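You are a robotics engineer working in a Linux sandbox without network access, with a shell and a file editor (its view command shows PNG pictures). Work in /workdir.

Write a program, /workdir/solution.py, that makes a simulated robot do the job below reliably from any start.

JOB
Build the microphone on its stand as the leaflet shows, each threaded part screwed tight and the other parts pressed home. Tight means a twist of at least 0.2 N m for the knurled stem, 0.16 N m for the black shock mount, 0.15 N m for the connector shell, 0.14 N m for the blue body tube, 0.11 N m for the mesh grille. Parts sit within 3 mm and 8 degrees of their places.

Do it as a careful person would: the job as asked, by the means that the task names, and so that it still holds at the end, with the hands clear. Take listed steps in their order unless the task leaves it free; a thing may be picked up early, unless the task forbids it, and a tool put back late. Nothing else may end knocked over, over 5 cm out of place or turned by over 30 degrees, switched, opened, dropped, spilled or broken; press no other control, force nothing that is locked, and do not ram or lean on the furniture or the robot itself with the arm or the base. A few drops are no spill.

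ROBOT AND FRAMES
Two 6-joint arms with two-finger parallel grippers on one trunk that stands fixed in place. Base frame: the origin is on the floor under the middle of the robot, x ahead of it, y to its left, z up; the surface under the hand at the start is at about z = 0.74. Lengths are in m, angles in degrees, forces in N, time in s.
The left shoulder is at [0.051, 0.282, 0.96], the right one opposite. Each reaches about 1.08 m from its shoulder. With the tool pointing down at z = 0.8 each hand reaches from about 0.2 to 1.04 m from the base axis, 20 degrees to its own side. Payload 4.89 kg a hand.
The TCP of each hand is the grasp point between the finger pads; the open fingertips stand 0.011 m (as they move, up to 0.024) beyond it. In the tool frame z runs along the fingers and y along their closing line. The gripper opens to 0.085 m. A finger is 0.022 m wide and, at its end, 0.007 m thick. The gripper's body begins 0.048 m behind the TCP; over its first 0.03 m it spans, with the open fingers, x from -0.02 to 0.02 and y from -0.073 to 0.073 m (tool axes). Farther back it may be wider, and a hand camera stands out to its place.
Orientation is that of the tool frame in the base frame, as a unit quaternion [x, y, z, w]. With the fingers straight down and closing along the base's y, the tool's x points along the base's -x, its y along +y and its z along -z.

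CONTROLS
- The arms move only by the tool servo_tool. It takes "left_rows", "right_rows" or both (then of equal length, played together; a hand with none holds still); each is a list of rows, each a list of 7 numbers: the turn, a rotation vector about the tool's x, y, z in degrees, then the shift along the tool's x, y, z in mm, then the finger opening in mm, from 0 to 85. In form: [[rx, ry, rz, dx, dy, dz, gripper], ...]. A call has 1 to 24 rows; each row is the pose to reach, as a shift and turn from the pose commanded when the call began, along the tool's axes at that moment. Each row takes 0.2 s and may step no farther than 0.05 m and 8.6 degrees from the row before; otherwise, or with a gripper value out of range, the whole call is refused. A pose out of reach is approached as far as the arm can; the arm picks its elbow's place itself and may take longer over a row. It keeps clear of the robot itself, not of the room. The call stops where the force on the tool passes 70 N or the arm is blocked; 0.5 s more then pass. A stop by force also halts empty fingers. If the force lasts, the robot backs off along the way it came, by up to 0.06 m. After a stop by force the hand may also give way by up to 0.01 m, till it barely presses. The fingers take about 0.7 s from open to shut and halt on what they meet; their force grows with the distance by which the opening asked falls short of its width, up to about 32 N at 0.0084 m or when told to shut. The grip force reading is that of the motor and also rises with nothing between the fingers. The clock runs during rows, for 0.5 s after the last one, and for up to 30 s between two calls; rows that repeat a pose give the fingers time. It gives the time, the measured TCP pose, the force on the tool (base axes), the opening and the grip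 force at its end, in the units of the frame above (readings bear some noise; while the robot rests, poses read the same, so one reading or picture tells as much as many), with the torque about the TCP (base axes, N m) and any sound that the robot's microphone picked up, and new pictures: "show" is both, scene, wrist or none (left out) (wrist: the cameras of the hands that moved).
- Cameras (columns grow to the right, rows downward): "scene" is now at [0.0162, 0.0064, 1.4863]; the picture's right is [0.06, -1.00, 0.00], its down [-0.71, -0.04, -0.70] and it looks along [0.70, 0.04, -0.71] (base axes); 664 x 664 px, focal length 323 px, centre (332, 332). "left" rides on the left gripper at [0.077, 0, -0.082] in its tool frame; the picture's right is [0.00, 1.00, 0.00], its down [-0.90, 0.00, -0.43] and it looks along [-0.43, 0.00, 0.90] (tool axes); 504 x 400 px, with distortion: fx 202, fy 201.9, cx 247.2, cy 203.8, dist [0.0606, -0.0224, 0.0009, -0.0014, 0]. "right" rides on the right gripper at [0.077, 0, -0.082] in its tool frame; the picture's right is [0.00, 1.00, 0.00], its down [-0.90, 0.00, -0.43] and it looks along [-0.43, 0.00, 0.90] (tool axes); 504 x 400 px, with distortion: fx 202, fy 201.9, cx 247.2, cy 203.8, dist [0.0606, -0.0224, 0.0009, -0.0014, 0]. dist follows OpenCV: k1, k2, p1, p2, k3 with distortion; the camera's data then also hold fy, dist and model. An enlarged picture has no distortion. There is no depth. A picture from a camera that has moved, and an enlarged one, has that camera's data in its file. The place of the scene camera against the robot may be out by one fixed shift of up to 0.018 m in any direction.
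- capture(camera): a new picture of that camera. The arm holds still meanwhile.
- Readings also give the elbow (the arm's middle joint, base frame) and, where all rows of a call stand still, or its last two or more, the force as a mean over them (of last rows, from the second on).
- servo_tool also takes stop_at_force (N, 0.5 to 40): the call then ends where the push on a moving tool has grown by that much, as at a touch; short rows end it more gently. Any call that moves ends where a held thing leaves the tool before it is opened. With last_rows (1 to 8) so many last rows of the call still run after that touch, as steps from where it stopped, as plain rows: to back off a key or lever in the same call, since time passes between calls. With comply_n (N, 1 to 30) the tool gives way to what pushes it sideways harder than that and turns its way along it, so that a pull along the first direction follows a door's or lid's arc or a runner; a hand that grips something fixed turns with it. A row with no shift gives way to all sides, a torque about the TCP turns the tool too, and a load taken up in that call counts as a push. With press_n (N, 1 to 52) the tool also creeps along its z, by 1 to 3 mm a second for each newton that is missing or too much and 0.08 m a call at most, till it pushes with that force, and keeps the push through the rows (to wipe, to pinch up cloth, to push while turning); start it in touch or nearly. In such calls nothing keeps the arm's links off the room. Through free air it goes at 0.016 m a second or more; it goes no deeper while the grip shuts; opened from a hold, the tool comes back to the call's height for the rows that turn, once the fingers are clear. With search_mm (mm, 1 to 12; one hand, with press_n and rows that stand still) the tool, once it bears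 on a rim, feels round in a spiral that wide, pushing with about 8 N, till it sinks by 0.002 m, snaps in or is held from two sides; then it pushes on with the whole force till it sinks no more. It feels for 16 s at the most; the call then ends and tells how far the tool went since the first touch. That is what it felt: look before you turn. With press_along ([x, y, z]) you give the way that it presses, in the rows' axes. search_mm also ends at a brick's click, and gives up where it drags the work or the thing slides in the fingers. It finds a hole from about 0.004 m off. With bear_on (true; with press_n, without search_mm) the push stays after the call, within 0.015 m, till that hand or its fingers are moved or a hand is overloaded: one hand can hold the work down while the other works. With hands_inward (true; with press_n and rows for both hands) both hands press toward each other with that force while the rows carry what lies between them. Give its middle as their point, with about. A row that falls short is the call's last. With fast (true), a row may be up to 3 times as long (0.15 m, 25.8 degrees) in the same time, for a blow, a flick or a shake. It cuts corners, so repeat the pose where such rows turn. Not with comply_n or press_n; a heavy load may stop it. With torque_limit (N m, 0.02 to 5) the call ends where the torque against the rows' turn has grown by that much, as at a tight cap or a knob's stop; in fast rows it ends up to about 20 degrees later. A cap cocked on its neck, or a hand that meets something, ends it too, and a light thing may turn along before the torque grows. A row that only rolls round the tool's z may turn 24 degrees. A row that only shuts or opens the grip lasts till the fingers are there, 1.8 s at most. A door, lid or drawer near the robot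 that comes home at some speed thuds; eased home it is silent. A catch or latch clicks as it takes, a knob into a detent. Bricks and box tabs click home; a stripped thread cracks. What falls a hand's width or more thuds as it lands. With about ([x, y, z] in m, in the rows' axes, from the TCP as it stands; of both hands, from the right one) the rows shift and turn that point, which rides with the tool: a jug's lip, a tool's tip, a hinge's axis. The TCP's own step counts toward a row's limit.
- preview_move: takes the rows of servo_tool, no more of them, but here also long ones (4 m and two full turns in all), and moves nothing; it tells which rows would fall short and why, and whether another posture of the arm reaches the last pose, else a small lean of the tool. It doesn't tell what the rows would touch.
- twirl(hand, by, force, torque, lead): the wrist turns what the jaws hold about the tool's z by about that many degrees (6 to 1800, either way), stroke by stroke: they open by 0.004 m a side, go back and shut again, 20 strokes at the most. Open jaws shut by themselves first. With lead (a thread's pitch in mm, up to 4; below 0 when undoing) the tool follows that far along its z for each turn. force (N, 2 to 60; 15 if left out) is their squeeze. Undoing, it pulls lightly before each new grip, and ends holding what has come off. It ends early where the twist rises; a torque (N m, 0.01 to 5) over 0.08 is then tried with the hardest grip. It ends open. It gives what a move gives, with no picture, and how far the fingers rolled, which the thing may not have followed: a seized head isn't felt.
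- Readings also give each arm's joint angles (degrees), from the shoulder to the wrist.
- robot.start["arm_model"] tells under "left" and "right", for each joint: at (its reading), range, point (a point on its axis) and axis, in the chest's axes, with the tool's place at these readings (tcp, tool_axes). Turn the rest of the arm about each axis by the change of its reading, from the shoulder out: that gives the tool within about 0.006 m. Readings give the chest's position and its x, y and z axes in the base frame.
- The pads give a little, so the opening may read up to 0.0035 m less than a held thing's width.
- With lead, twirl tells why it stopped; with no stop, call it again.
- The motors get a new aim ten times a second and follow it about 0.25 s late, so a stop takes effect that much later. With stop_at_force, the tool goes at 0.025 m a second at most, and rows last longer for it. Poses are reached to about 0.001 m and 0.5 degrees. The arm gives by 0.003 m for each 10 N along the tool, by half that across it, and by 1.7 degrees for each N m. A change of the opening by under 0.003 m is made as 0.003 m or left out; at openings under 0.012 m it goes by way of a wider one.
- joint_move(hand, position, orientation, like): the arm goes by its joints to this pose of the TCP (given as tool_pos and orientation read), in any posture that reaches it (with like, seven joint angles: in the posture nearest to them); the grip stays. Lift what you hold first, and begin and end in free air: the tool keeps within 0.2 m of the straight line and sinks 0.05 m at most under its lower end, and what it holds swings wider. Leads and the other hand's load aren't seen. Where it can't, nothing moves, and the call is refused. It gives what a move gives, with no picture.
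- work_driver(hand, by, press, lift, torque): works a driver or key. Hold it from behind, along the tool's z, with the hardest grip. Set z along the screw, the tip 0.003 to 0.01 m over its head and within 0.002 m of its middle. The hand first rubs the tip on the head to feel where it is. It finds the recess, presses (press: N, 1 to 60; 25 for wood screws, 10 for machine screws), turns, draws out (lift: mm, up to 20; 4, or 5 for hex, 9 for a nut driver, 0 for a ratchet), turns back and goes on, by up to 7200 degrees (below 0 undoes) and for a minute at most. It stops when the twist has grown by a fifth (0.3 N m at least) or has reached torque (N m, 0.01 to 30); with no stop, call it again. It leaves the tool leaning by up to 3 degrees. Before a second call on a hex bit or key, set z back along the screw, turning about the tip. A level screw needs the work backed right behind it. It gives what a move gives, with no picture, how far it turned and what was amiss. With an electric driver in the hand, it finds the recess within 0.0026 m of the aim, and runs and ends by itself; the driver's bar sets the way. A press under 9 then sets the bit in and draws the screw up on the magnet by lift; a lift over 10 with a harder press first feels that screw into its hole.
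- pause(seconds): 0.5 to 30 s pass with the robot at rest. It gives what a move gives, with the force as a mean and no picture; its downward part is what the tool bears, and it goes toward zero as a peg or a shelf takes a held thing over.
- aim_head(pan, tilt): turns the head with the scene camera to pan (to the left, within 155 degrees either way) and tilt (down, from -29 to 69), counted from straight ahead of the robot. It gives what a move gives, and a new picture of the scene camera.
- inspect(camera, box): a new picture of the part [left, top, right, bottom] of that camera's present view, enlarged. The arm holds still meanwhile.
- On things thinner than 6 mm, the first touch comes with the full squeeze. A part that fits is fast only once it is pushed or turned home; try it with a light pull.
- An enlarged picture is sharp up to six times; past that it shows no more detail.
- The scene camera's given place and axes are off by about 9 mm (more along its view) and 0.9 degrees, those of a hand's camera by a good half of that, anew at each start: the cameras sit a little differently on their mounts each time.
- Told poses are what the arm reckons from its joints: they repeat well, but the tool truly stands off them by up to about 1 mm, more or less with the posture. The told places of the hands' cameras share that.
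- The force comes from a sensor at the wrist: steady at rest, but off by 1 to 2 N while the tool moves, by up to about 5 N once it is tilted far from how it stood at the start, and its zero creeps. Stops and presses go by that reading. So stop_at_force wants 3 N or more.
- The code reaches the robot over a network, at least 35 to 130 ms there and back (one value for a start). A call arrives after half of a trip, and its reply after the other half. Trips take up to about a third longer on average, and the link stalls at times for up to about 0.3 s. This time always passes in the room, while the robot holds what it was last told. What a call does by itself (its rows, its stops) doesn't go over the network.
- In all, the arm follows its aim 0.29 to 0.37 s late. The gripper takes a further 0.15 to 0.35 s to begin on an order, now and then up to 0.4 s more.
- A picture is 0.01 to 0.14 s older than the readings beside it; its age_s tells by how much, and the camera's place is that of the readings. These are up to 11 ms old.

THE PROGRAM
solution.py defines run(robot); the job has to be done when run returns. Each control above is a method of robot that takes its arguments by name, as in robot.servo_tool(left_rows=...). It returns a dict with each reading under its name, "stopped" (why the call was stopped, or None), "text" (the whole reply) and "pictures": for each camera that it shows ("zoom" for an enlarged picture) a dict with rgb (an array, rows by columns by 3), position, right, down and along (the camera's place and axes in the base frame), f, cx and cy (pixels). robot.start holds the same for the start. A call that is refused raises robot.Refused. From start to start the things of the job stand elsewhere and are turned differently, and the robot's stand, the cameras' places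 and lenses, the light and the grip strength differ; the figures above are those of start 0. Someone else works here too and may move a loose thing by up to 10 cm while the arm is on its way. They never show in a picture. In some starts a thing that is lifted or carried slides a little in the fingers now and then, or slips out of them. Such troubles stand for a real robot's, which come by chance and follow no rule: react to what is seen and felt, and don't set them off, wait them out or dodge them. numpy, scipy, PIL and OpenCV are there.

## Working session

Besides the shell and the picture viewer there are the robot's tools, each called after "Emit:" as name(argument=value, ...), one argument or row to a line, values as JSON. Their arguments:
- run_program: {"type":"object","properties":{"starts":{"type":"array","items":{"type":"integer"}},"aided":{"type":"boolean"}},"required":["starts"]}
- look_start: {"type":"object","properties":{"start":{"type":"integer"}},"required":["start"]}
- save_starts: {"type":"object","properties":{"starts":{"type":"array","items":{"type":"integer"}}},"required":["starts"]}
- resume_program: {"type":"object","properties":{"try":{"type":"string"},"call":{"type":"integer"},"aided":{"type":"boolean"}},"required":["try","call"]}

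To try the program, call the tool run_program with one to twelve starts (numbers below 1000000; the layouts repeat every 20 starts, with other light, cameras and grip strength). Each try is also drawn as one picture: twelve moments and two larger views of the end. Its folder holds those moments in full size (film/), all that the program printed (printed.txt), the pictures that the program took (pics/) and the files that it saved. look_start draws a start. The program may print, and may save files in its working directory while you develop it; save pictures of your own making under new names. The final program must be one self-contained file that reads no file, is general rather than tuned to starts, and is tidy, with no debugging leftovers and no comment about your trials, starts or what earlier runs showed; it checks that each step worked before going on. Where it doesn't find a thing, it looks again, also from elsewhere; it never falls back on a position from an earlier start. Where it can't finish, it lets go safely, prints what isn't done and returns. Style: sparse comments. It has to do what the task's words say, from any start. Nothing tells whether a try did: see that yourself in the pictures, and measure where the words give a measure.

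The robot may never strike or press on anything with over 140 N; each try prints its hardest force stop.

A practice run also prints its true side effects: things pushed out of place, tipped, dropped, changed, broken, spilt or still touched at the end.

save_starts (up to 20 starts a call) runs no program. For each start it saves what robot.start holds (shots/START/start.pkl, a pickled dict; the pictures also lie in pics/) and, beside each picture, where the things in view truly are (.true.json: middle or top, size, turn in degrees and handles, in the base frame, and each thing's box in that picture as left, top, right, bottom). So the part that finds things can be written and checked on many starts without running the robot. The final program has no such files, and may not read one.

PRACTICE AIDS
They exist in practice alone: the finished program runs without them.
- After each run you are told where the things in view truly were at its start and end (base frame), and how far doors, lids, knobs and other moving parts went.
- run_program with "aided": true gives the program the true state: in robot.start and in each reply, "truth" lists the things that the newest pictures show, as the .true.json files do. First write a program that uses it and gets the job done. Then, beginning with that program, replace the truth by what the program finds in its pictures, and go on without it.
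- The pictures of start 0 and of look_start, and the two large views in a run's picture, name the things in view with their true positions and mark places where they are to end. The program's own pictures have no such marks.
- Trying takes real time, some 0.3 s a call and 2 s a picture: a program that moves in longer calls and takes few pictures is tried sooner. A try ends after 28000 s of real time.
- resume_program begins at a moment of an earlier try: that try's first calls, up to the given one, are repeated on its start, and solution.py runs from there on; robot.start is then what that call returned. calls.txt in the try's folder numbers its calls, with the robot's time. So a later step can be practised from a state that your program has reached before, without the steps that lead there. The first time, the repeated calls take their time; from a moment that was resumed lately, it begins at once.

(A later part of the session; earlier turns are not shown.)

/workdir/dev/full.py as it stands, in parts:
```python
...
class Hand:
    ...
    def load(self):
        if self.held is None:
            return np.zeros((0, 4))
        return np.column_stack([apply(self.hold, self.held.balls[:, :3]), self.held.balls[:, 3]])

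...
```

```bash
cd /workdir/runs; sed -n '/===== capsule/,$p' 057_start2/log.txt | cut -c1-170 | grep -v "press_n': 2" | head -190
```

```text
 884  2025 ===== capsule cpu 129
 891  2040 sight right capsule m[0.66 0.65] [1.22 1.32] err [-0.08  0.32  0.37] tilt 95/95 yaw -0.7
 891  2040 shift capsule right cost 5.9 lean 5->5 tilt 95 w32 to [ 0.63 -0.05]
 899  2053 took capsule w31.6 f 27.5 marks 915 err [-0.05  0.31  0.38] tilt 95/95 yaw -0.5
 903  2061   SLID 0.63/0.71 [-0.07  0.   -0.8 ] 0.0 err [0.17 0.28 1.15] tilt 95/95 yaw -0.1
 917  2085 sight right capsule m[0.73 0.62] [1.3  1.51] err [ 0.68  0.46 -0.75] tilt 94/95 yaw -0.9
 917  2085 shift capsule right cost 4.3 lean 44->53 tilt 0 w32 to [ 0.63 -0.07]
 925  2100 took capsule w31.6 f 30.4 marks 816 err [-0.02  0.58 -0.63] tilt 93/95 yaw -0.8
 930  2111   hold 0.29/0.30 err [ 0.56 -1.33  0.68] tilt 0/2 yaw -2.8
 945  2141 stack right m[0.62 0.64] err [-0.06 -0.03] yaw -0.4
 945  2141 foot right err [-0.06 -0.03] yaw -0.4
 952  2154 stack right m[0.64 0.72] err [-0.05  0.01] yaw -0.4
 959  2166 sight right capsule m[0.7  0.58] [1.32 1.39] err [ 0.63 -0.17 -0.  ] tilt 0/0 yaw -0.1
 967  2180 took capsule w9.2 f 32.7 marks 171 err [0.66 0.39 0.  ] tilt 0/0 yaw -0.0
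 972  2191   hover m[0.68] [ 0.08 -0.12 -0.  ]
 974  2192   SLID 0.34/0.47 [ 2.51  0.   -0.66] 20.67592502363135 err [-0.33 -2.71  0.35] tilt 21/0 yaw -0.6
 974  2192 !! in build_in the part has turned in the fingers ['build_in', 'mate', 'check']
 978  2202   SLID 0.40/0.53 [0.29 0.   0.75] 0.0 err [ 0.25 -2.03 -0.68] tilt 0/21 yaw -0.0
 993  2218   find capsule 6 0.72 err [ 2.1   0.48 -7.63] tilt 95/75 yaw 89.8
 993  2218 surveyed; missing []
1000  2238 sight left capsule m[0.31 0.47] [0.27 0.63] err [ 2.28 -7.16  1.85] tilt 10/75 yaw -0.2
1007  2254 stack left m[0.53 0.6 ] err [-0.34  0.34] yaw -0.2
1007  2254 foot left err [-0.34  0.34] yaw -0.2
1014  2268 stack left m[0.6  0.64] err [-0.27  0.38] yaw 0.1
1022  2281 took capsule w8.8 f 32.4 marks 237 err [-0.12 -7.09  1.02] tilt 10/75 yaw -22.0
1026  2289   hover m[0.6] [ 0.08  0.14 -0.  ]
1028  2290   SLID 0.36/0.51 [-0.51  0.   -3.97] 0.0 err [-1.11 -6.87  6.61] tilt 0/68 yaw -0.6
1036  2303   hop [ 0.08  0.24 -1.29] S [-0.7  0.6  0.8]
1037  2305  . servo {'press_n': 13.0}   z247.7 F [-0.8, 1.8, 13.1] tz -0.01 j6 114.5 w9.2
1040  2312   hop [-0.82 -1.36 -1.39] S [-0.5  1.7  1.3]
1041  2314  . servo {'press_n': 13.325}   z247.7 F [-2.2, 2.5, 13.4] tz 0.0 j6 114.6 w9.2
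1044  2321   hop [-0.1  -0.27 -1.49] S [-1.3  2.   1.1]
1045  2323  . servo {'press_n': 13.65}   z247.6 F [-1.9, 2.4, 13.2] tz -0.02 j6 115.1 w9.2
1048  2330   hop [ 0.08  0.25 -1.39] S [-1.3  1.8  1.1]
1049  2332  . servo {'press_n': 13.975}   z247.7 F [-2.4, 2.5, 13.2] tz -0.01 j6 114.4 w9.2
1052  2339   hop [-0.04 -0.72 -1.39] S [0.  1.2 0.6]
1053  2341  . servo {'press_n': 14.3}   z247.7 F [-2.1, 2.6, 14.1] tz -0.02 j6 114.6 w9.2
1056  2348   hop [-0.04  0.78 -1.59] S [-0.7  1.1  0.4]
1057  2350  . servo {'press_n': 14.625}   z247.5 F [-2.0, 2.3, 15.4] tz -0.01 j6 114.5 w9.2
1060  2357   hop [ 0.13 -0.99 -1.29] S [-0.9  1.5  1.4]
1061  2359  . servo {'press_n': 14.95}   z247.8 F [-2.5, 2.6, 14.1] tz -0.01 j6 114.5 w9.2
1064  2365   hop [ 0.75 -0.01 -1.49] S [-0.6  1.1  0. ]
1065  2367  . servo {'press_n': 15.275}   z247.6 F [-2.2, 2.6, 15.3] tz -0.02 j6 115.0 w9.2
1068  2374   hop [-0.97  0.51 -1.49] S [-1.   1.   0.8]
1069  2376  . servo {'press_n': 15.6}   z247.6 F [-2.7, 2.0, 15.5] tz -0.01 j6 114.5 w9.2
1072  2383   hop [-0.49 -0.46 -1.49] S [-0.8  1.7  0.5]
1073  2385  . servo {'press_n': 15.925}   z247.6 F [-0.8, 2.4, 15.2] tz -0.01 j6 114.7 w9.2
1076  2392   hop [-0.29  0.54 -1.49] S [-0.9  1.2  0.4]
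1077  2394  . servo {'press_n': 16.25}   z247.5 F [-1.5, 3.0, 17.5] tz -0.02 j6 114.6 w9.2
1080  2401   hop [ 0.08 -0.67 -1.29] S [-0.4  1.1  0. ]
1081  2403  . servo {'press_n': 16.575}   z247.8 F [-2.8, 3.0, 16.9] tz -0.01 j6 114.9 w9.2
1084  2410   hop [-0.52 -0.47 -1.49] S [-0.6  0.5  0.8]
1085  2412  . servo {'press_n': 16.900000000000002}   z247.6 F [-2.3, 2.5, 16.1] tz -0.02 j6 114.9 w9.2
1088  2419   hop [ 0.86  1.01 -1.69] S [-0.1  1.4  0.7]
1089  2421  . servo {'press_n': 17.224999999999998}   z247.4 F [-2.1, 3.1, 18.0] tz -0.01 j6 114.4 w9.2
1092  2428   hop [ 0.03 -0.81 -1.39] S [-1.1  0.2  1.4]
1093  2430  . servo {'press_n': 17.55}   z247.7 F [-3.3, 1.8, 16.1] tz -0.01 j6 114.8 w9.2
1096  2437   hop [ 0.63 -0.51 -1.69] S [-1.2  1.2  0.1]
1097  2440  . servo {'press_n': 17.875}   z247.4 F [-3.4, 2.9, 17.2] tz -0.01 j6 114.8 w9.2
1100  2447   hop [-0.33  0.3  -1.49] S [0.  0.8 0.6]
1101  2449  . servo {'press_n': 18.2}   z247.6 F [-1.7, 2.3, 17.7] tz -0.01 j6 114.7 w9.2
1104  2456   hop [ 0.95  0.77 -1.49] S [-0.4  0.7  0.3]
1105  2458  . servo {'press_n': 18.525000000000002}   z247.5 F [-2.4, 2.7, 19.7] tz -0.02 j6 114.4 w9.2
1108  2465   hop [-1.22 -0.45 -1.19] S [-0.1  1.2  0. ]
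1109  2467  . servo {'press_n': 18.849999999999998}   z247.8 F [-1.5, 3.0, 19.4] tz -0.01 j6 114.6 w9.2
1112  2474   hop [ 0.77  0.6  -1.69] S [-0.8  1.1  0.4]
1113  2476  . servo {'press_n': 19.175}   z247.4 F [-3.1, 3.3, 19.7] tz -0.03 j6 114.7 w9.2
1116  2483   hop [-0.85  0.17 -1.39] S [-0.7  0.4  0.4]
1117  2485  . servo {'press_n': 19.5}   z247.7 F [-2.1, 2.5, 17.0] tz -0.02 j6 115.0 w9.2
1120  2491   hop [-0.72  0.84 -1.79] S [-0.4  0.2  1.3]
1121  2494  . servo {'press_n': 19.825}   z247.3 F [-2.7, 2.2, 18.5] tz -0.01 j6 114.4 w9.2
1124  2501   hop [ 1.26 -0.3  -1.29] S [-0.7  0.9  0.6]
1128  2510   hop [ 0.18  1.43 -1.79] S [-0.9  0.6  0.6]
1132  2519   hop [ 0.68 -1.57 -1.29] S [-0.5  0.6  1.7]
1136  2528   hop [ 0.8  -1.06 -1.59] S [-1.4  0.8  1.4]
1140  2538   hop [ 0.3   0.14 -1.69] S [-0.3  1.3  0.8]
1144  2547   hop [-0.62  0.73 -1.59] S [-0.7  1.4  1. ]
1148  2556   hop [ 1.61  0.85 -1.69] S [-0.3  0.9  1.2]
1152  2565   hop [-0.85  1.66 -1.79] S [-1.   0.2  0.9]
1156  2574   hop [-0.85 -0.4  -1.59] S [0.4 0.6 0.9]
1160  2584   hop [-1.35  0.5  -1.69] S [-0.6  1.1  1.9]
1164  2593   hop [-0.67 -1.82 -1.39] S [-0.3  1.1  0.9]
1168  2602   hop [ 1.45  0.4  -1.89] S [0.  1.  0.8]
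1172  2612   hop [-0.27 -1.42 -1.49] S [-0.7  1.5  1.5]
1176  2621   hop [-0.39  1.15 -1.69] S [-0.6  1.   0.9]
1180  2630   hop [ 1.54 -0.72 -1.29] S [-0.7  1.2  1.3]
1184  2639   hop [-2.38  0.1  -1.89] S [-0.4  1.4  1.2]
1188  2648   hop [-1.31 -0.43 -1.68] S [-1.   0.4  0.5]
1192  2658   hop [ 0.45  0.67 -1.89] S [-0.6  0.6  0.7]
1196  2667   hop [-1.35 -0.73 -1.69] S [-0.7  1.2  0.9]
1200  2676   hop [-1.31  0.94 -1.99] S [-0.9  1.   0.6]
1204  2685   hop [ 0.99  1.54 -2.09] S [-1.5  0.9  0.8]
1208  2694   hop [-1.97  0.09 -1.89] S [-0.5  0.6  1.5]
1212  2704   hop [ 0.67  0.5  -1.99] S [-0.7  0.4  0.7]
1214  2708 !! in build_in the part found no way in ['build_in', 'mate', 'fail']
1218  2717   hold 0.49/0.53 err [ 2.5  -5.48  5.91] tilt 0/68 yaw -1.2
1233  2733 surveyed; missing []
1240  2749 stack left m[0.55 0.6 ] err [0.03 1.25] yaw -0.3
1240  2749 foot left err [0.03 1.25] yaw -0.3
1247  2765 stack left m[0.64 0.6 ] err [-0.07  1.04] yaw 0.2
1254  2778 sight left capsule m[0.49 0.49] [-0.04  0.79] err [ 1.48 -2.73 -4.24] tilt 11/75 yaw -1.1
1262  2791 took capsule w9.2 f 32.8 marks 222 err [ 1.33 -2.81 -4.34] tilt 11/74 yaw -1.2
1266  2799   hover m[0.63] [ 0.16 -0.17 -0.  ]
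1268  2800   SLID 0.33/0.46 [ 2.7   0.   -0.53] 24.042899825783767 err [-1.58 -7.09 -2.92] tilt 24/63 yaw -1.7
1268  2800 !! in build_in the part has turned in the fingers ['build_in', 'mate', 'check']
1272  2810   SLID 0.39/0.50 [-0.79  0.   -1.84] 0.0 err [-0.06 -4.94 -3.92] tilt 0/87 yaw -10.1
1286  2824    capsule err [ 1.31 -7.9   7.  ] tilt 0/75 yaw 0.0
1286  2824 surveyed; missing []
1293  2840 stack left m[0.56 0.59] err [0.03 1.31] yaw -0.4
1293  2840 foot left err [0.03 1.31] yaw -0.4
1300  2856 stack left m[0.66 0.6 ] err [0.01 1.16] yaw 0.5
1307  2869 sight left capsule m[0.63 0.41] [0.28 0.93] err [-0.02 -4.32 -3.96] tilt 3/75 yaw -1.3
1315  2881 took capsule w8.8 f 33.1 marks 210 err [ 0.11 -4.3  -3.97] tilt 3/75 yaw 5.8
1321  2898   hover m[0.6] [-0.32 -0.15  0.  ]
1323  2899   SLID 0.38/0.51 [ 0.18  0.   -4.  ] 0.0 err [ 0.19  5.19 -0.79] tilt 0/78 yaw -1.2
1331  2912   hop [ 0.42  0.11 -4.19]  [-1.3  0.4 -0.5]
1333  2914   hold 0.46/0.51 err [ 0.47  5.21 -0.19] tilt 0/78 yaw -0.8
1339  2926  . servo  ['heard: thud']  z240.0 F [0.0, 0.4, 0.2] tz 0.0 j6 -65.3 w20.8
1348  2940 !! in sight_upright the capsule is not where it was ['sight_upright', 'lose']
1348  2940 GUARD
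1348  2940 end cpu 173
```

```bash
cd /workdir/runs; sed -n '/===== transformer/,$p' 057_start1/log.txt | cut -c1-170 | grep -v "press_n" | awk '/ hop /{n++; if(n>6) next} !/ hop /{n=0} {print}' | head -150
```

```text
 415  1024 ===== transformer cpu 66
 422  1036 stack left m[0.69 0.64] err [-0.93  0.23] yaw -0.3
 422  1036 foot left err [-0.93  0.23] yaw -0.3
 429  1048 stack left m[0.57 0.65] err [-0.63  0.05] yaw -0.4
 436  1061 sight left transformer m[0.61 0.67] [1.07 1.28] err [ 0.35 -0.48  0.25] tilt 0/0 yaw 0.1
 444  1072 took transformer w34.0 f 41.7 marks 582 err [-0.45 -0.95 -0.65] tilt 0/0 yaw 0.1
 448  1081   hover m[0.56] [-0.1   0.14 -0.  ]
 450  1082   SLID 0.41/0.45 [-0.   0.   0.8] 0.0 err [-0.39 -1.13 -1.35] tilt 0/0 yaw -11.7
 458  1095   hop [-0.04 -0.51 -2.8 ] S [0.1 0.  1.6]
 473  1121 upright transformer m[0.64 0.67] err [-0.7   0.12  0.46] tilt 0/0 yaw -0.8 over seat [ 0.1  -0.09]
 473  1121 ===== circuit board cpu 71
 483  1148 sight right circuit board m[0.75 0.55] [1.48 1.47] err [ 0.55 -0.44 -0.01] tilt 92/92 yaw -0.4
 483  1148 shift circuit board right cost 5.9 lean 2->2 tilt 92 w30 to [ 0.63 -0.08]
 491  1164 took circuit board w30.0 f 40.1 marks 954 err [ 0.41 -0.27 -0.01] tilt 92/92 yaw 0.7
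 497  1180   SLID 0.59/0.74 [0.05 0.   1.2 ] 0.0 err [ 0.43 -0.02 -0.2 ] tilt 92/89 yaw 0.1
 511  1203 sight right circuit board m[0.71 0.71] [1.56 1.56] err [ 0.3   0.01 -0.01] tilt 92/92 yaw 0.0
 519  1226 sight left circuit board m[0.66 0.59] [1.22 1.19] err [-1.06 -0.   -0.01] tilt 92/92 yaw -0.2
 519  1226 shift circuit board left cost 4.1 lean 42->50 tilt 0 w30 to [0.63 0.1 ]
 527  1244 took circuit board w30.0 f 40.1 marks 741 err [-0.34 -0.9  -0.11] tilt 92/93 yaw -0.4
 532  1255   SLID 0.29/0.38 [-1.22  0.   -1.04] 0.0 err [0.11 0.03 0.28] tilt 0/2 yaw -0.2
 546  1281 stack left m[0.6  0.65] err [-0.71  0.36] yaw -0.3
 546  1281 foot left err [-0.71  0.36] yaw -0.3
 553  1294 stack left m[0.62 0.52] err [-0.61  0.36] yaw -0.4
 560  1307 sight left circuit board m[0.68 0.64] [1.14 1.15] err [-0.12 -0.56  0.5 ] tilt 0/0 yaw 0.3
 568  1320 took circuit board w1.6 f 34.9 marks 630 err [-0.09 -0.48 -0.6 ] tilt 0/0 yaw 0.3
 573  1330   hover m[0.6] [-0.22 -0.34 -0.  ]
 575  1332   hold 0.54/0.55 err [-0.19 -0.58  0.  ] tilt 0/0 yaw -0.5
 583  1343   hop [-0.13 -0.23  0.2 ] S [0.6 0.  1.6]
 587  1352   hop [-0.13 -0.35  0.4 ] S [ 0.4 -0.2  1.8]
 591  1360   hop [0.08 0.28 0.3 ] S [0.1 1.  1.2]
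 595  1368   hop [ 0.07 -0.13  0.1 ] S [0.3 0.  1.7]
 599  1376   hop [-0.67  0.3   0.3 ] S [ 0.7 -0.3  2. ]
 603  1384   hop [ 0.52 -0.45  0.4 ] S [0.3 0.2 1.8]
 761  1715 !! in build_in the part found no way in ['build_in', 'mate', 'fail']
 765  1724   hold 0.68/0.69 err [-0.74 -1.11 -1.1 ] tilt 0/2 yaw 0.0
 780  1741    tube err [ 5.48  5.23 -0.1 ] tilt 90/90
 780  1741    grille err [2.17 3.39 0.25] tilt 90/90
 780  1741 surveyed; missing []
 787  1757 stack right m[0.67 0.66] err [1.12 0.13] yaw -0.3
 787  1757 foot right err [1.12 0.13] yaw -0.3
 794  1770 stack right m[0.62 0.65] err [0.9  0.05] yaw 0.1
 801  1782 sight right circuit board m[0.56 0.64] [1.06 1.08] err [0.19 0.43 0.5 ] tilt 0/0 yaw -0.7
 809  1794 took circuit board w1.6 f 35.3 marks 636 err [ 0.53  0.55 -1.7 ] tilt 0/0 yaw -0.6
 813  1801   hover m[0.62] [ 0.25  0.1  -0.  ]
 815  1802   hold 0.55/0.55 err [ 0.44  0.38 -1.5 ] tilt 0/0 yaw -0.1
 823  1814   hop [-0.36  0.21 -0.8 ] S [-0.9  0.2  1.6]
 827  1823   hop [-1.21 -0.61 -0.7 ] S [-1.4  0.3  0.8]
 831  1831   hop [-0.29 -0.32 -0.5 ] S [-0.4  0.2  0.4]
 835  1839   hop [ 0.21  0.18 -0.4 ] S [-1.7  0.3  0. ]
 839  1847   hop [ 0.01 -1.36 -0.6 ] S [-1.1  0.4  0.8]
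 843  1856   hop [ 0.41 -0.67 -0.7 ] S [-1.2  0.3  1. ]
 987  2167   SLID 0.52/0.59 [-2.2   0.   -0.15] 6.017915902270913 err [ 0.62 -0.92 -3.46] tilt 6/7 yaw -0.6
 987  2167 !! in build_in the part has turned in the fingers ['build_in', 'mate', 'check']
 991  2176   SLID 0.74/0.78 [ 0.01  0.   -1.2 ] 0.0 err [ 0.66 -0.27 -2.14] tilt 1/2 yaw -0.0
1006  2192    tube err [ 5.48  4.23 -0.1 ] tilt 90/90
1006  2192 surveyed; missing []
1013  2209 stack left m[0.61 0.62] err [-0.73  0.08] yaw 0.1
1013  2209 foot left err [-0.73  0.08] yaw 0.0
1020  2223 stack left m[0.57 0.57] err [-0.8   0.12] yaw -0.4
1027  2235 sight left circuit board m[0.55 0.62] [1.11 1.14] err [-0.69 -0.59  0.5 ] tilt 0/0 yaw -0.5
1035  2246 took circuit board w1.6 f 35.1 marks 627 err [ 0.21 -0.57 -0.5 ] tilt 0/0 yaw 0.3
1039  2253   hover m[0.6] [-0.12 -0.27  0.  ]
1041  2255   hold 0.65/0.66 err [-0.61 -0.19 -0.7 ] tilt 0/0 yaw -0.4
1049  2266   hop [-0.02  0.69  0.6 ] S [0.4 0.  0.7]
1053  2274   hop [-1.02  0.19  0.2 ] S [0.3 0.8 1.6]
1057  2282   hop [ 0.28 -0.61 -0.  ] S [0.2 0.9 1.1]
1061  2290   hop [ 0.06 -0.71  0.11] S [0.2 0.2 1.6]
1065  2299   hop [0.17 0.02 0.  ] S [0.8 0.1 1.1]
1069  2307   hop [-0.82 -0.08  0.  ] S [0.1 1.5 1.7]
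1227  2634 !! in build_in the part found no way in ['build_in', 'mate', 'fail']
1231  2643   hold 0.79/0.82 err [-0.51 -1.01  1.2 ] tilt 0/2 yaw 0.1
1246  2659    tube err [ 5.48  5.23 -0.1 ] tilt 90/90
1246  2659    grille err [2.17 3.39 0.25] tilt 90/90
1246  2659 surveyed; missing []
1253  2676 stack right m[0.61 0.6 ] err [ 0.64 -0.07] yaw -0.3
1253  2676 foot right err [ 0.64 -0.07] yaw -0.3
1260  2688 stack right m[0.56 0.64] err [ 0.79 -0.07] yaw -0.4
1267  2701 sight right circuit board m[0.58 0.67] [1.04 1.06] err [ 0.99 -0.2   0.5 ] tilt 0/0 yaw -0.2
1275  2712 took circuit board w1.6 f 34.4 marks 627 err [ 1.46 -0.46 -0.5 ] tilt 0/0 yaw 0.0
1279  2719   hover m[0.63] [-0.02  0.12 -0.  ]
1281  2720   hold 0.53/0.54 err [ 0.24 -0.14 -0.2 ] tilt 0/0 yaw -0.1
1289  2731   hop [0.28 0.12 0.2 ] S [-2.3  0.6  1.4]
1293  2740   hop [-0.11  0.02  0.5 ] S [-1.6  0.6  1.5]
1297  2748   hop [-0.28 -0.08  0.2 ] S [-1.8  0.7  1. ]
1301  2756   hop [ 0.32 -0.08  0.4 ] S [-2.2  1.2  0.8]
1305  2764   hop [-0.69 -0.08  0.3 ] S [-1.5  0.2  1.2]
1309  2772   hop [0.12 0.12 0.4 ] S [-1.7 -0.2  0.8]
1409  2969   hold 0.59/0.60 err [0.89 0.51 0.9 ] tilt 0/1 yaw 0.3
1411  2973   hop [ 0.6  -1.33  1.8 ] S [-1.3  0.2  0.9]
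1415  2978   hold 0.50/0.50 err [0.39 0.82 1.1 ] tilt 0/1 yaw 0.3
1417  2983   hop [ 0.9  -0.53  1.5 ] S [-1.3  0.1  0.8]
1421  2988   hold 0.47/0.47 err [0.85 0.47 1.1 ] tilt 0/1 yaw -0.1
1423  2992   hop [0.9  0.77 1.4 ] S [-1.7  0.4  0.7]
1427  2997   hold 0.56/0.59 err [0.94 1.56 0.9 ] tilt 0/1 yaw 0.4
1429  3002   hop [ 1.68 -0.34  1.4 ] S [-1.6  0.1  1.1]
1433  3007   hold 0.55/0.56 err [0.44 1.47 1.  ] tilt 0/1 yaw -0.1
1435  3011   hop [-1.42  1.46  1.3 ] S [-1.4 -0.1  0.8]
1439  3019   hop [-1.13  2.04  1.3 ] S [-2.1  3.9  0.4]
1443  3026   hop [-1.6   1.27  1.5 ] S [-0.9  1.4  0.3]
1447  3034   hop [-0.58  1.83  1.8 ] S [-2.4  2.1  0.2]
1451  3041   hop [-0.76  2.21  1.1 ] S [-2.4  3.6 -0.5]
1455  3048   hop [-0.92  3.25 -0.59] S [-2.1  5.5 -1. ]
1463  3061   SLID 0.40/0.53 [-4.65  0.   -0.62] 13.118950112822626 err [ 0.09 -0.87 -2.34] tilt 11/10 yaw -0.4
1463  3061 !! in build_in the part has turned in the fingers ['build_in', 'mate', 'check']
1465  3069  . servo  ['heard: pop']  z214.4 F [-1.2, -0.2, 0.5] tz 0.01 j6 121.6 w1.6
1469  3076   hold 0.65/0.66 err [ 1.15 -0.26 -2.36] tilt 1/0 yaw -0.3
1477  3092 !! in survey the right hand fell short ['survey', 'tiles', 'park', '_go', 'follow', 'fail']
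1485  3093    tube err [ 4.48  5.23 -0.1 ] tilt 90/90
1485  3093    circuit board err [0.22 5.84 0.5 ] tilt 0/0 yaw 0.0
1485  3093    capsule err [-4.69  1.66  0.37] tilt 95/95 yaw -2.8
1485  3093 surveyed; missing []
1492  3110 stack left m[0.55 0.54] err [-0.59 -0.14] yaw -0.2
1492  3110 foot left err [-0.59 -0.14] yaw -0.2
1499  3124 stack left m[0.48 0.49] err [-0.55 -0.1 ] yaw -0.2
1506  3136 sight left circuit board m[0.65 0.58] [1.15 1.16] err [ 0.05 -0.08  0.5 ] tilt 0/0 yaw -1.1
1514  3148 took circuit board w1.6 f 35.4 marks 630 err [-0.27 -0.13 -0.5 ] tilt 0/0 yaw -0.2
1519  3160   hover m[0.58] [-0.22 -0.02 -0.  ]
1521  3162   hold 0.57/0.57 err [-0.1  -0.43  3.  ] tilt 0/0 yaw -0.5
1530  3171   hold 0.53/0.55 err [-0.3  -0.24  2.3 ] tilt 0/0 yaw 0.0
1530  3171 !! in build_in the part met something above its place ['build_in', 'mate']
1530  3171 GUARD
1530  3171 end cpu 122
```

```bash
cd /workdir; cat dev/t_run.py dev/mont.py; ls dev; python - <<'EOF'
import pickle,cv2,numpy as np
ims=[]
for r in ('057_start4','057_start2','057_start3'):
    H=pickle.load(open('runs/%s/holds.pkl'%r,'rb'))
    H=[h for h in H if h['name']=='capsule' and h['width']<.012][:2]
    ims.append(np.vstack([cv2.resize(cv2.imdecode(h['pic']['png'],1),(504,400)) for h in H]))
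cv2.imwrite('/tmp/a.png',np.hstack(ims)[...,::-1])
EOF
```

```text
"""Helpers to replay pictures of a run offline."""
from mock import *
def job(run,name):
    return pickle.load(open(glob.glob(f'/workdir/runs/{run}/job_{name}_*.pkl')[0],'rb'))
def pic(run,n,eye):
    f=f'/workdir/runs/{run}/pics/{n:03d}_zoom'; p=json.load(open(f+'.json')); p['rgb']=cv2.imread(f+'.png')[...,::-1]
    if 'f' not in p: p['f']=p['focal_px']
    v=View(p,eye); tool=v.told@inv(CAMERA); v.blockers=[(piece,tool) for piece in finger_pieces(.085)]; return v
def zooms(run):
    L=[l.split() for l in open(f'/workdir/runs/{run}/calls.txt')]
    ins=[int(l[0]) for l in L if l and l[0].isdigit() and l[3]=='inspect']
    z=sorted(int(f.split('/')[-1].split('_')[0]) for f in glob.glob(f'/workdir/runs/{run}/pics/*_zoom.png'))
    return dict(zip(ins[-len(z):],z))
import sys,glob
from PIL import Image, ImageDraw
def mont(files,cols,out,size=None,gamma=1.0):
    ims=[Image.open(f).convert('RGB') for f in files]
    w,h=size or (max(i.width for i in ims),max(i.height for i in ims))
    rows=(len(ims)+cols-1)//cols
    W=Image.new('RGB',(cols*w,rows*h))
    for k,(im,f) in enumerate(zip(ims,files)):
        if size:
            s=min(w/im.width,h/im.height); im=im.resize((int(im.width*s),int(im.height*s)),Image.LANCZOS)
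        if gamma!=1: im=im.point([int(255*(i/255)**gamma) for i in range(256)]*3)
        ImageDraw.Draw(im).text((2,2),f.split('/')[-1],fill=(255,255,0))
        W.paste(im,((k%cols)*w,(k//cols)*h))
    W.save(out)
if __name__=='__main__':
    import argparse
    a=argparse.ArgumentParser(); a.add_argument('files',nargs='+'); a.add_argument('-c',type=int,default=3); a.add_argument('-o',default='/tmp/m.png'); a.add_argument('-s',type=int,nargs=2); a.add_argument('-g',type=float,default=1.0)
    a=a.parse_args(); mont(a.files,a.c,a.o,a.s,a.g)
__pycache__
ba.py
base.py
collect.py
dims.py
dry.py
ed.py
exp.py
full.py
mock.py
mont.py
pr.sh
stub.py
t_25.py
t_all.py
t_bench.py
t_close.py
t_close2.py
t_crop.py
t_dbg.py
t_ends.py
t_feat.py
t_find.py
t_lean.py
t_lr.py
t_parts.py
t_pop.py
t_run.py
tiles.py
vt.py
why.py
wrap.py
```

View /tmp/a.png

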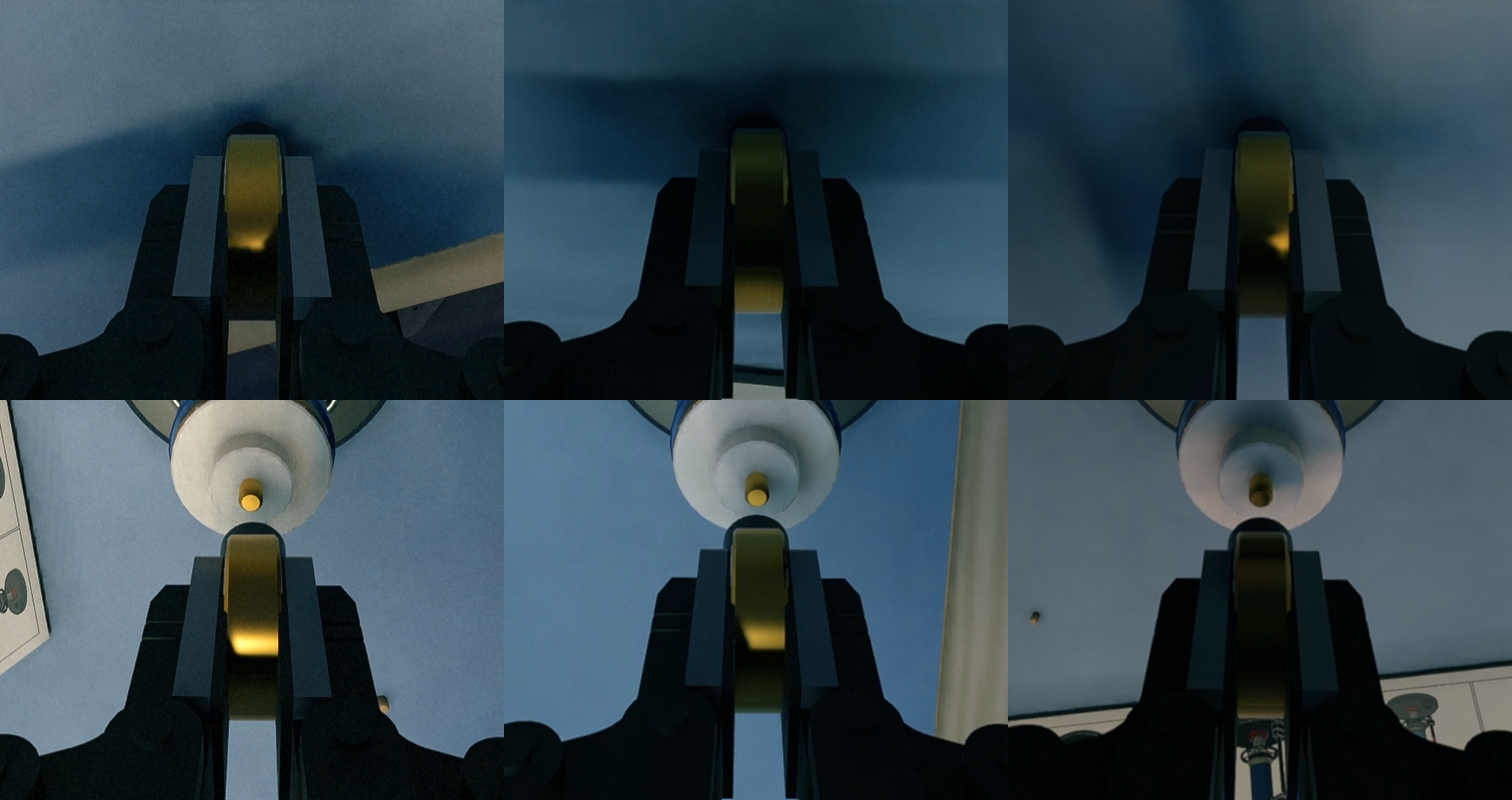

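```bash
cd /workdir/runs; sed -n '/===== transformer/,/===== circuit/p' 057_start1/log.txt | cut -c1-200; sed -n '/ 583 /,/ 640 /p' 057_start1/log.txt | cut -c1-200 | head -40; for s in 2 3 4; do echo == $s; sed -n '/===== transformer/,/===== tube/p' 057_start$s/log.txt | grep -E "hop|servo|upright|hold|SLID" | cut -c1-160; done
```

```text
 415  1024 ===== transformer cpu 66
 422  1036 stack left m[0.69 0.64] err [-0.93  0.23] yaw -0.3
 422  1036 foot left err [-0.93  0.23] yaw -0.3
 429  1048 stack left m[0.57 0.65] err [-0.63  0.05] yaw -0.4
 436  1061 sight left transformer m[0.61 0.67] [1.07 1.28] err [ 0.35 -0.48  0.25] tilt 0/0 yaw 0.1
 444  1072 took transformer w34.0 f 41.7 marks 582 err [-0.45 -0.95 -0.65] tilt 0/0 yaw 0.1
 448  1081   hover m[0.56] [-0.1   0.14 -0.  ]
 450  1082   SLID 0.41/0.45 [-0.   0.   0.8] 0.0 err [-0.39 -1.13 -1.35] tilt 0/0 yaw -11.7
 458  1095   hop [-0.04 -0.51 -2.8 ] S [0.1 0.  1.6]
 459  1097  . servo {'press_n': 20.0} ['heard: snap']  z133.9 F [-3.1, 2.1, 16.5] tz 0.02 j6 -61.2 w33.2
 462  1103  . servo {'press_n': 26}   z132.5 F [-4.4, 3.6, 24.9] tz -0.03 j6 -61.3 w33.2
 473  1121 upright transformer m[0.64 0.67] err [-0.7   0.12  0.46] tilt 0/0 yaw -0.8 over seat [ 0.1  -0.09]
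 473  1121 ===== circuit board cpu 71
 250   583 took mount w54.8 f 41.0 marks 2199 err [-0.13 -0.16  0.4 ] tilt 0/0
 254   591   hover m[0.66] [-0.15  0.    0.  ]
 256   592   hold 0.54/0.55 err [-0.06 -0.15 -0.2 ] tilt 0/0
 264   606   hop [-0.39  0.25 -4.1 ]  [-0.1 -0.1  0. ]
 266   607   hold 0.52/0.53 err [ 0.08 -0.63  0.2 ] tilt 0/0
 284   704  . servo {'torque_limit': 0.16}   z99.3 F [-0.1, 0.1, 0.7] tz 0.07 j6 -52.3 w54.8
 287   709    yaws [('foot', -91.0), ('stem', -171.0), ('mount', -113.0)]
 289   716  . servo {'torque_limit': 0.16}   z99.3 F [-0.4, 0.3, 0.6] tz 0.07 j6 -52.2 w54.4
 292   721    yaws [('foot', -91.0), ('stem', -171.0), ('mount', 151.0)]
 294   725  . servo {'torque_limit': 0.16}  stopped in row 9 ( z99.3 F [-0.1, 0.8, 0.9] tz -0.17 j6 10.8 w53.6
 297   728    yaws [('foot', -91.0), ('stem', -171.0), ('mount', 118.0)]
 299   735  . servo {'torque_limit': 0.45}  stopped in row 20  z99.3 F [-0.1, -0.1, 0.8] tz -0.02 j6 26.2 w53.2
 302   738    yaws [('foot', -91.0), ('stem', -174.0), ('mount', 100.0)]
 304   741  . servo {'torque_limit': 0.45}  stopped in row 4 ( z99.5 F [0.3, 0.1, 0.9] tz -0.12 j6 42.9 w54.8
 307   744    yaws [('foot', -91.0), ('stem', -175.0), ('mount', 99.0)]
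 317   759 upright mount m[0.48 0.5 ] err [-0.6  -0.04  0.07] tilt 0/0 over seat [0.19 0.17]
 317   759 ===== shell cpu 63
 324   771 stack left m[0.5  0.55] err [-0.45  0.25] yaw 1.5
 331   783 sight left shell m[0.64 0.64] [1.29 1.31] err [-0.49 -0.72 -0.6 ] tilt 0/0
 339   794 took shell w47.6 f 40.4 marks 1512 err [-0.34  0.02 -0.5 ] tilt 0/0
 343   801   hover m[0.62] [-0.43 -0.12  0.  ]
 345   802   hold 0.62/0.62 err [-0.5  -0.66 -0.8 ] tilt 0/0
 353   814   hop [ 0.14 -0.02  0.2 ] S [0.  0.1 1.4]
 355   818   hop [0.04 0.18 0.2 ] S [ 0.2 -0.1  1.3]
 357   824   hop [-0.16 -0.12 -4.3 ]  [-0.2 -0.1 -0.4]
 359   825   hold 0.66/0.66 err [-0.53 -0.01 -0.9 ] tilt 0/0
 377   959  . servo {'torque_limit': 0.16}   z114.7 F [3.1, 1.5, 0.8] tz 0.05 j6 -175.5 w46.8
 380   964    yaws [('foot', -91.0), ('stem', -175.0), ('mount', 99.0), ('shell', -127.0)]
 382   971  . servo {'torque_limit': 0.16}   z115.0 F [-3.2, 8.2, 1.8] tz 0.06 j6 -175.4 w46.8
 385   976    yaws [('foot', -91.0), ('stem', -175.0), ('mount', 99.0), ('shell', 137.0)]
 387   983  . servo {'torque_limit': 0.16}   z114.8 F [-2.7, 6.9, 2.3] tz 0.14 j6 -175.4 w47.6
 390   988    yaws [('foot', -91.0), ('stem', -175.0), ('mount', 99.0), ('shell', 41.0)]
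 392   991  . servo {'torque_limit': 0.16}  stopped in row 3 ( z114.8 F [0.1, 0.1, 0.7] tz -0.17 j6 -86.7 w48.0
 395   994    yaws [('foot', -91.0), ('stem', -175.0), ('mount', 99.0), ('shell', 34.0)]
 397  1001  . servo {'torque_limit': 0.5}  stopped in row 18  z114.9 F [0.0, 0.8, 0.9] tz -0.13 j6 -164.8 w48.0
 400  1004    yaws [('foot', -91.0), ('stem', -177.0), ('mount', 98.0), ('shell', 19.0)]
 402  1006  . servo {'torque_limit': 0.5}  stopped in row 4 ( z115.1 F [-0.1, -0.4, 0.8] tz -0.05 j6 -149.5 w46.8
 405  1009    yaws [('foot', -91.0), ('stem', -177.0), ('mount', 97.0), ('shell', 18.0)]
 415  1024 upright shell m[0.69 0.74] err [-0.56  0.17  0.43] tilt 0/0 over seat [0.14 0.03]
 415  1024 ===== transformer cpu 66
== 2
 606  1439   hold 0.31/0.32 err [ 0.18  0.71 -0.75] tilt 0/0 yaw -0.0
 614  1451   hop [-0.03 -0.24 -0.8 ] S [ 0.1 -0.5 -0.2]
 615  1453  . servo {'press_n': 20.0} ['heard: snap']  z133.9 F [-3.8, 0.9, 16.9] tz 0.0 j6 23.5 w34.0
 618  1459  . servo {'press_n': 26}   z130.9 F [-2.8, 1.2, 25.2] tz -0.03 j6 23.5 w34.0
 629  1477 upright transformer m[0.45 0.5 ] err [-0.46  0.33  0.45] tilt 0/0 yaw 3.6 over seat [ 0.13 -0.1 ]
 651  1525   hold 0.62/0.65 err [ 0.14 -0.06 -0.02] tilt 92/92 yaw 0.4
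 678  1576   SLID 0.29/0.34 [-0.31  0.   -0.26] 0.0 err [0.05 0.36 1.18] tilt 0/0 yaw -0.2
 721  1652   hold 0.42/0.47 err [-0.37  0.12 -0.1 ] tilt 0/0 yaw -0.2
 729  1665   hop [ 0.14 -0.21 -1.9 ] S [1.  0.2 2.1]
 730  1667  . servo {'press_n': 20.0} ['heard: snap']  z184.3 F [-1.6, -1.9, 19.4] tz -0.03 j6 -50.5 w1.6
 733  1673  . servo {'press_n': 26}   z184.2 F [-1.6, -3.3, 26.0] tz -0.02 j6 -50.3 w1.6
 744  1691 upright circuit board m[0.72 0.43] err [ 0.28  0.02 -0.6 ] tilt 0/0 yaw 0.6 over seat [ 0.5 -0.8]
== 3
 517  1221   hold 0.49/0.50 err [ 0.23  0.17 -0.25] tilt 0/0 yaw -0.3
 525  1234   hop [ 0.09  0.07 -1.8 ] S [0.8 0.1 0.6]
 526  1236  . servo {'press_n': 20.0} ['heard: snap']  z134.9 F [-3.0, 2.4, 18.8] tz 0.04 j6 30.3 w33.6
 529  1242  . servo {'press_n': 26}   z132.5 F [-2.8, 3.7, 26.0] tz 0.05 j6 30.3 w33.6
 540  1261 upright transformer m[0.66 0.64] err [-0.16 -0.17  0.38] tilt 0/0 yaw -0.8 over seat [ 0.27 -0.17]
 577  1332   hold 0.40/0.46 err [-0.32 -0.27 -0.9 ] tilt 0/0 yaw 0.2
 585  1344   hop [-0.51  0.29 -1.9 ] S [-0.3 -0.9  1.2]
 586  1347  . servo {'press_n': 20.0} ['heard: snap']  z184.6 F [-3.4, -2.7, 19.6] tz 0.01 j6 44.6 w1.6
 589  1353  . servo {'press_n': 26}   z184.5 F [-3.4, -1.9, 25.9] tz 0.01 j6 44.5 w1.6
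 600  1371 upright circuit board m[0.62 0.45] err [-0.33 -0.4  -0.89] tilt 0/0 yaw 0.4 over seat [ 0.36 -1.09]
== 4
 473  1173   hold 0.33/0.34 err [-0.46  1.27  0.15] tilt 0/0 yaw 0.7
 481  1186   hop [-0.18 -0.36 -1.7 ] S [0.  1.2 0.3]
 482  1189  . servo {'press_n': 20.0} ['heard: snap']  z133.4 F [-3.8, 3.0, 18.0] tz 0.03 j6 23.0 w33.9
 485  1194  . servo {'press_n': 26}   z130.5 F [-1.9, 2.5, 25.0] tz 0.03 j6 23.1 w33.9
 496  1213 upright transformer m[0.63 0.66] err [-0.36  1.77  0.47] tilt 0/0 yaw -2.3 over seat [ 0.19 -0.08]
 518  1262   hold 0.34/0.36 err [-0.05  0.4   0.73] tilt 0/2 yaw 2.9
 560  1335   hold 0.58/0.61 err [-0.65  0.15 -0.3 ] tilt 0/0 yaw 0.2
 568  1346   hop [0.25 0.78 0.1 ] S [0.  0.8 1.2]
 569  1349  . servo {'press_n': 20.0} ['heard: snap']  z183.3 F [-2.4, -1.7, 16.0] tz 0.02 j6 -70.4 w1.5
 572  1354  . servo {'press_n': 26}   z183.2 F [-3.7, -3.0, 26.6] tz 0.03 j6 -70.4 w1.5
 583  1373 upright circuit board m[0.66 0.47] err [0.04 1.11 0.13] tilt 0/0 yaw -0.0 over seat [ 0.32 -0.07]
```

```bash
cd /workdir; python - <<'EOF'
import pickle,cv2,numpy as np,glob
H=pickle.load(open('runs/057_start1/holds.pkl','rb'))
H=[h for h in H if h['name']=='transformer']
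for h in H: print(h['n'],h['truth'])
ims=[cv2.imdecode(h['pic']['png'],1)[...,::-1] for h in H]
o=cv2.imread(glob.glob('runs/057_start1/o0473*')[0]); print(o.shape,ims[0].shape)
ims=[cv2.resize(i,(756,600)) for i in ims]
o=cv2.resize(o,(1512,600))
cv2.imwrite('/tmp/a.png',np.vstack([np.hstack(ims),o]))
EOF
sed -n 440,460p runs/057_start1/calls.txt | cut -c1-200
```

```text
444 {'name': 'copper output transformer', 'centre': [0.634, 0.281, 0.765], 'size': [0.034, 0.034, 0.025], 'yaw': 23.0, 'tilt': 0, 'foot_top_z': [0.752, 0.777]}
450 {'name': 'copper output transformer', 'centre': [0.512, 0.003, 0.903], 'size': [0.034, 0.034, 0.025], 'yaw': 100.0, 'tilt': 0, 'foot_top_z': [0.89, 0.915]}
(396, 1008, 3) (396, 504, 3)
440 1068.6 s servo_tool
441 1069.7 s pause
442 1071.2 s servo_tool
443 1072.3 s pause
444 1072.3 s inspect
445 1075.3 s servo_tool
446 1079.5 s servo_tool
447 1080.6 s pause
448 1080.7 s inspect
449 1082.0 s pause
450 1082.0 s inspect
451 1083.3 s servo_tool
452 1084.2 s servo_tool
453 1085.3 s pause
454 1086.2 s servo_tool
455 1087.3 s pause
456 1089.0 s servo_tool
457 1090.3 s servo_tool
458 1095.0 s servo_tool
459 1097.2 s servo_tool
460 1099.1 s servo_tool
```

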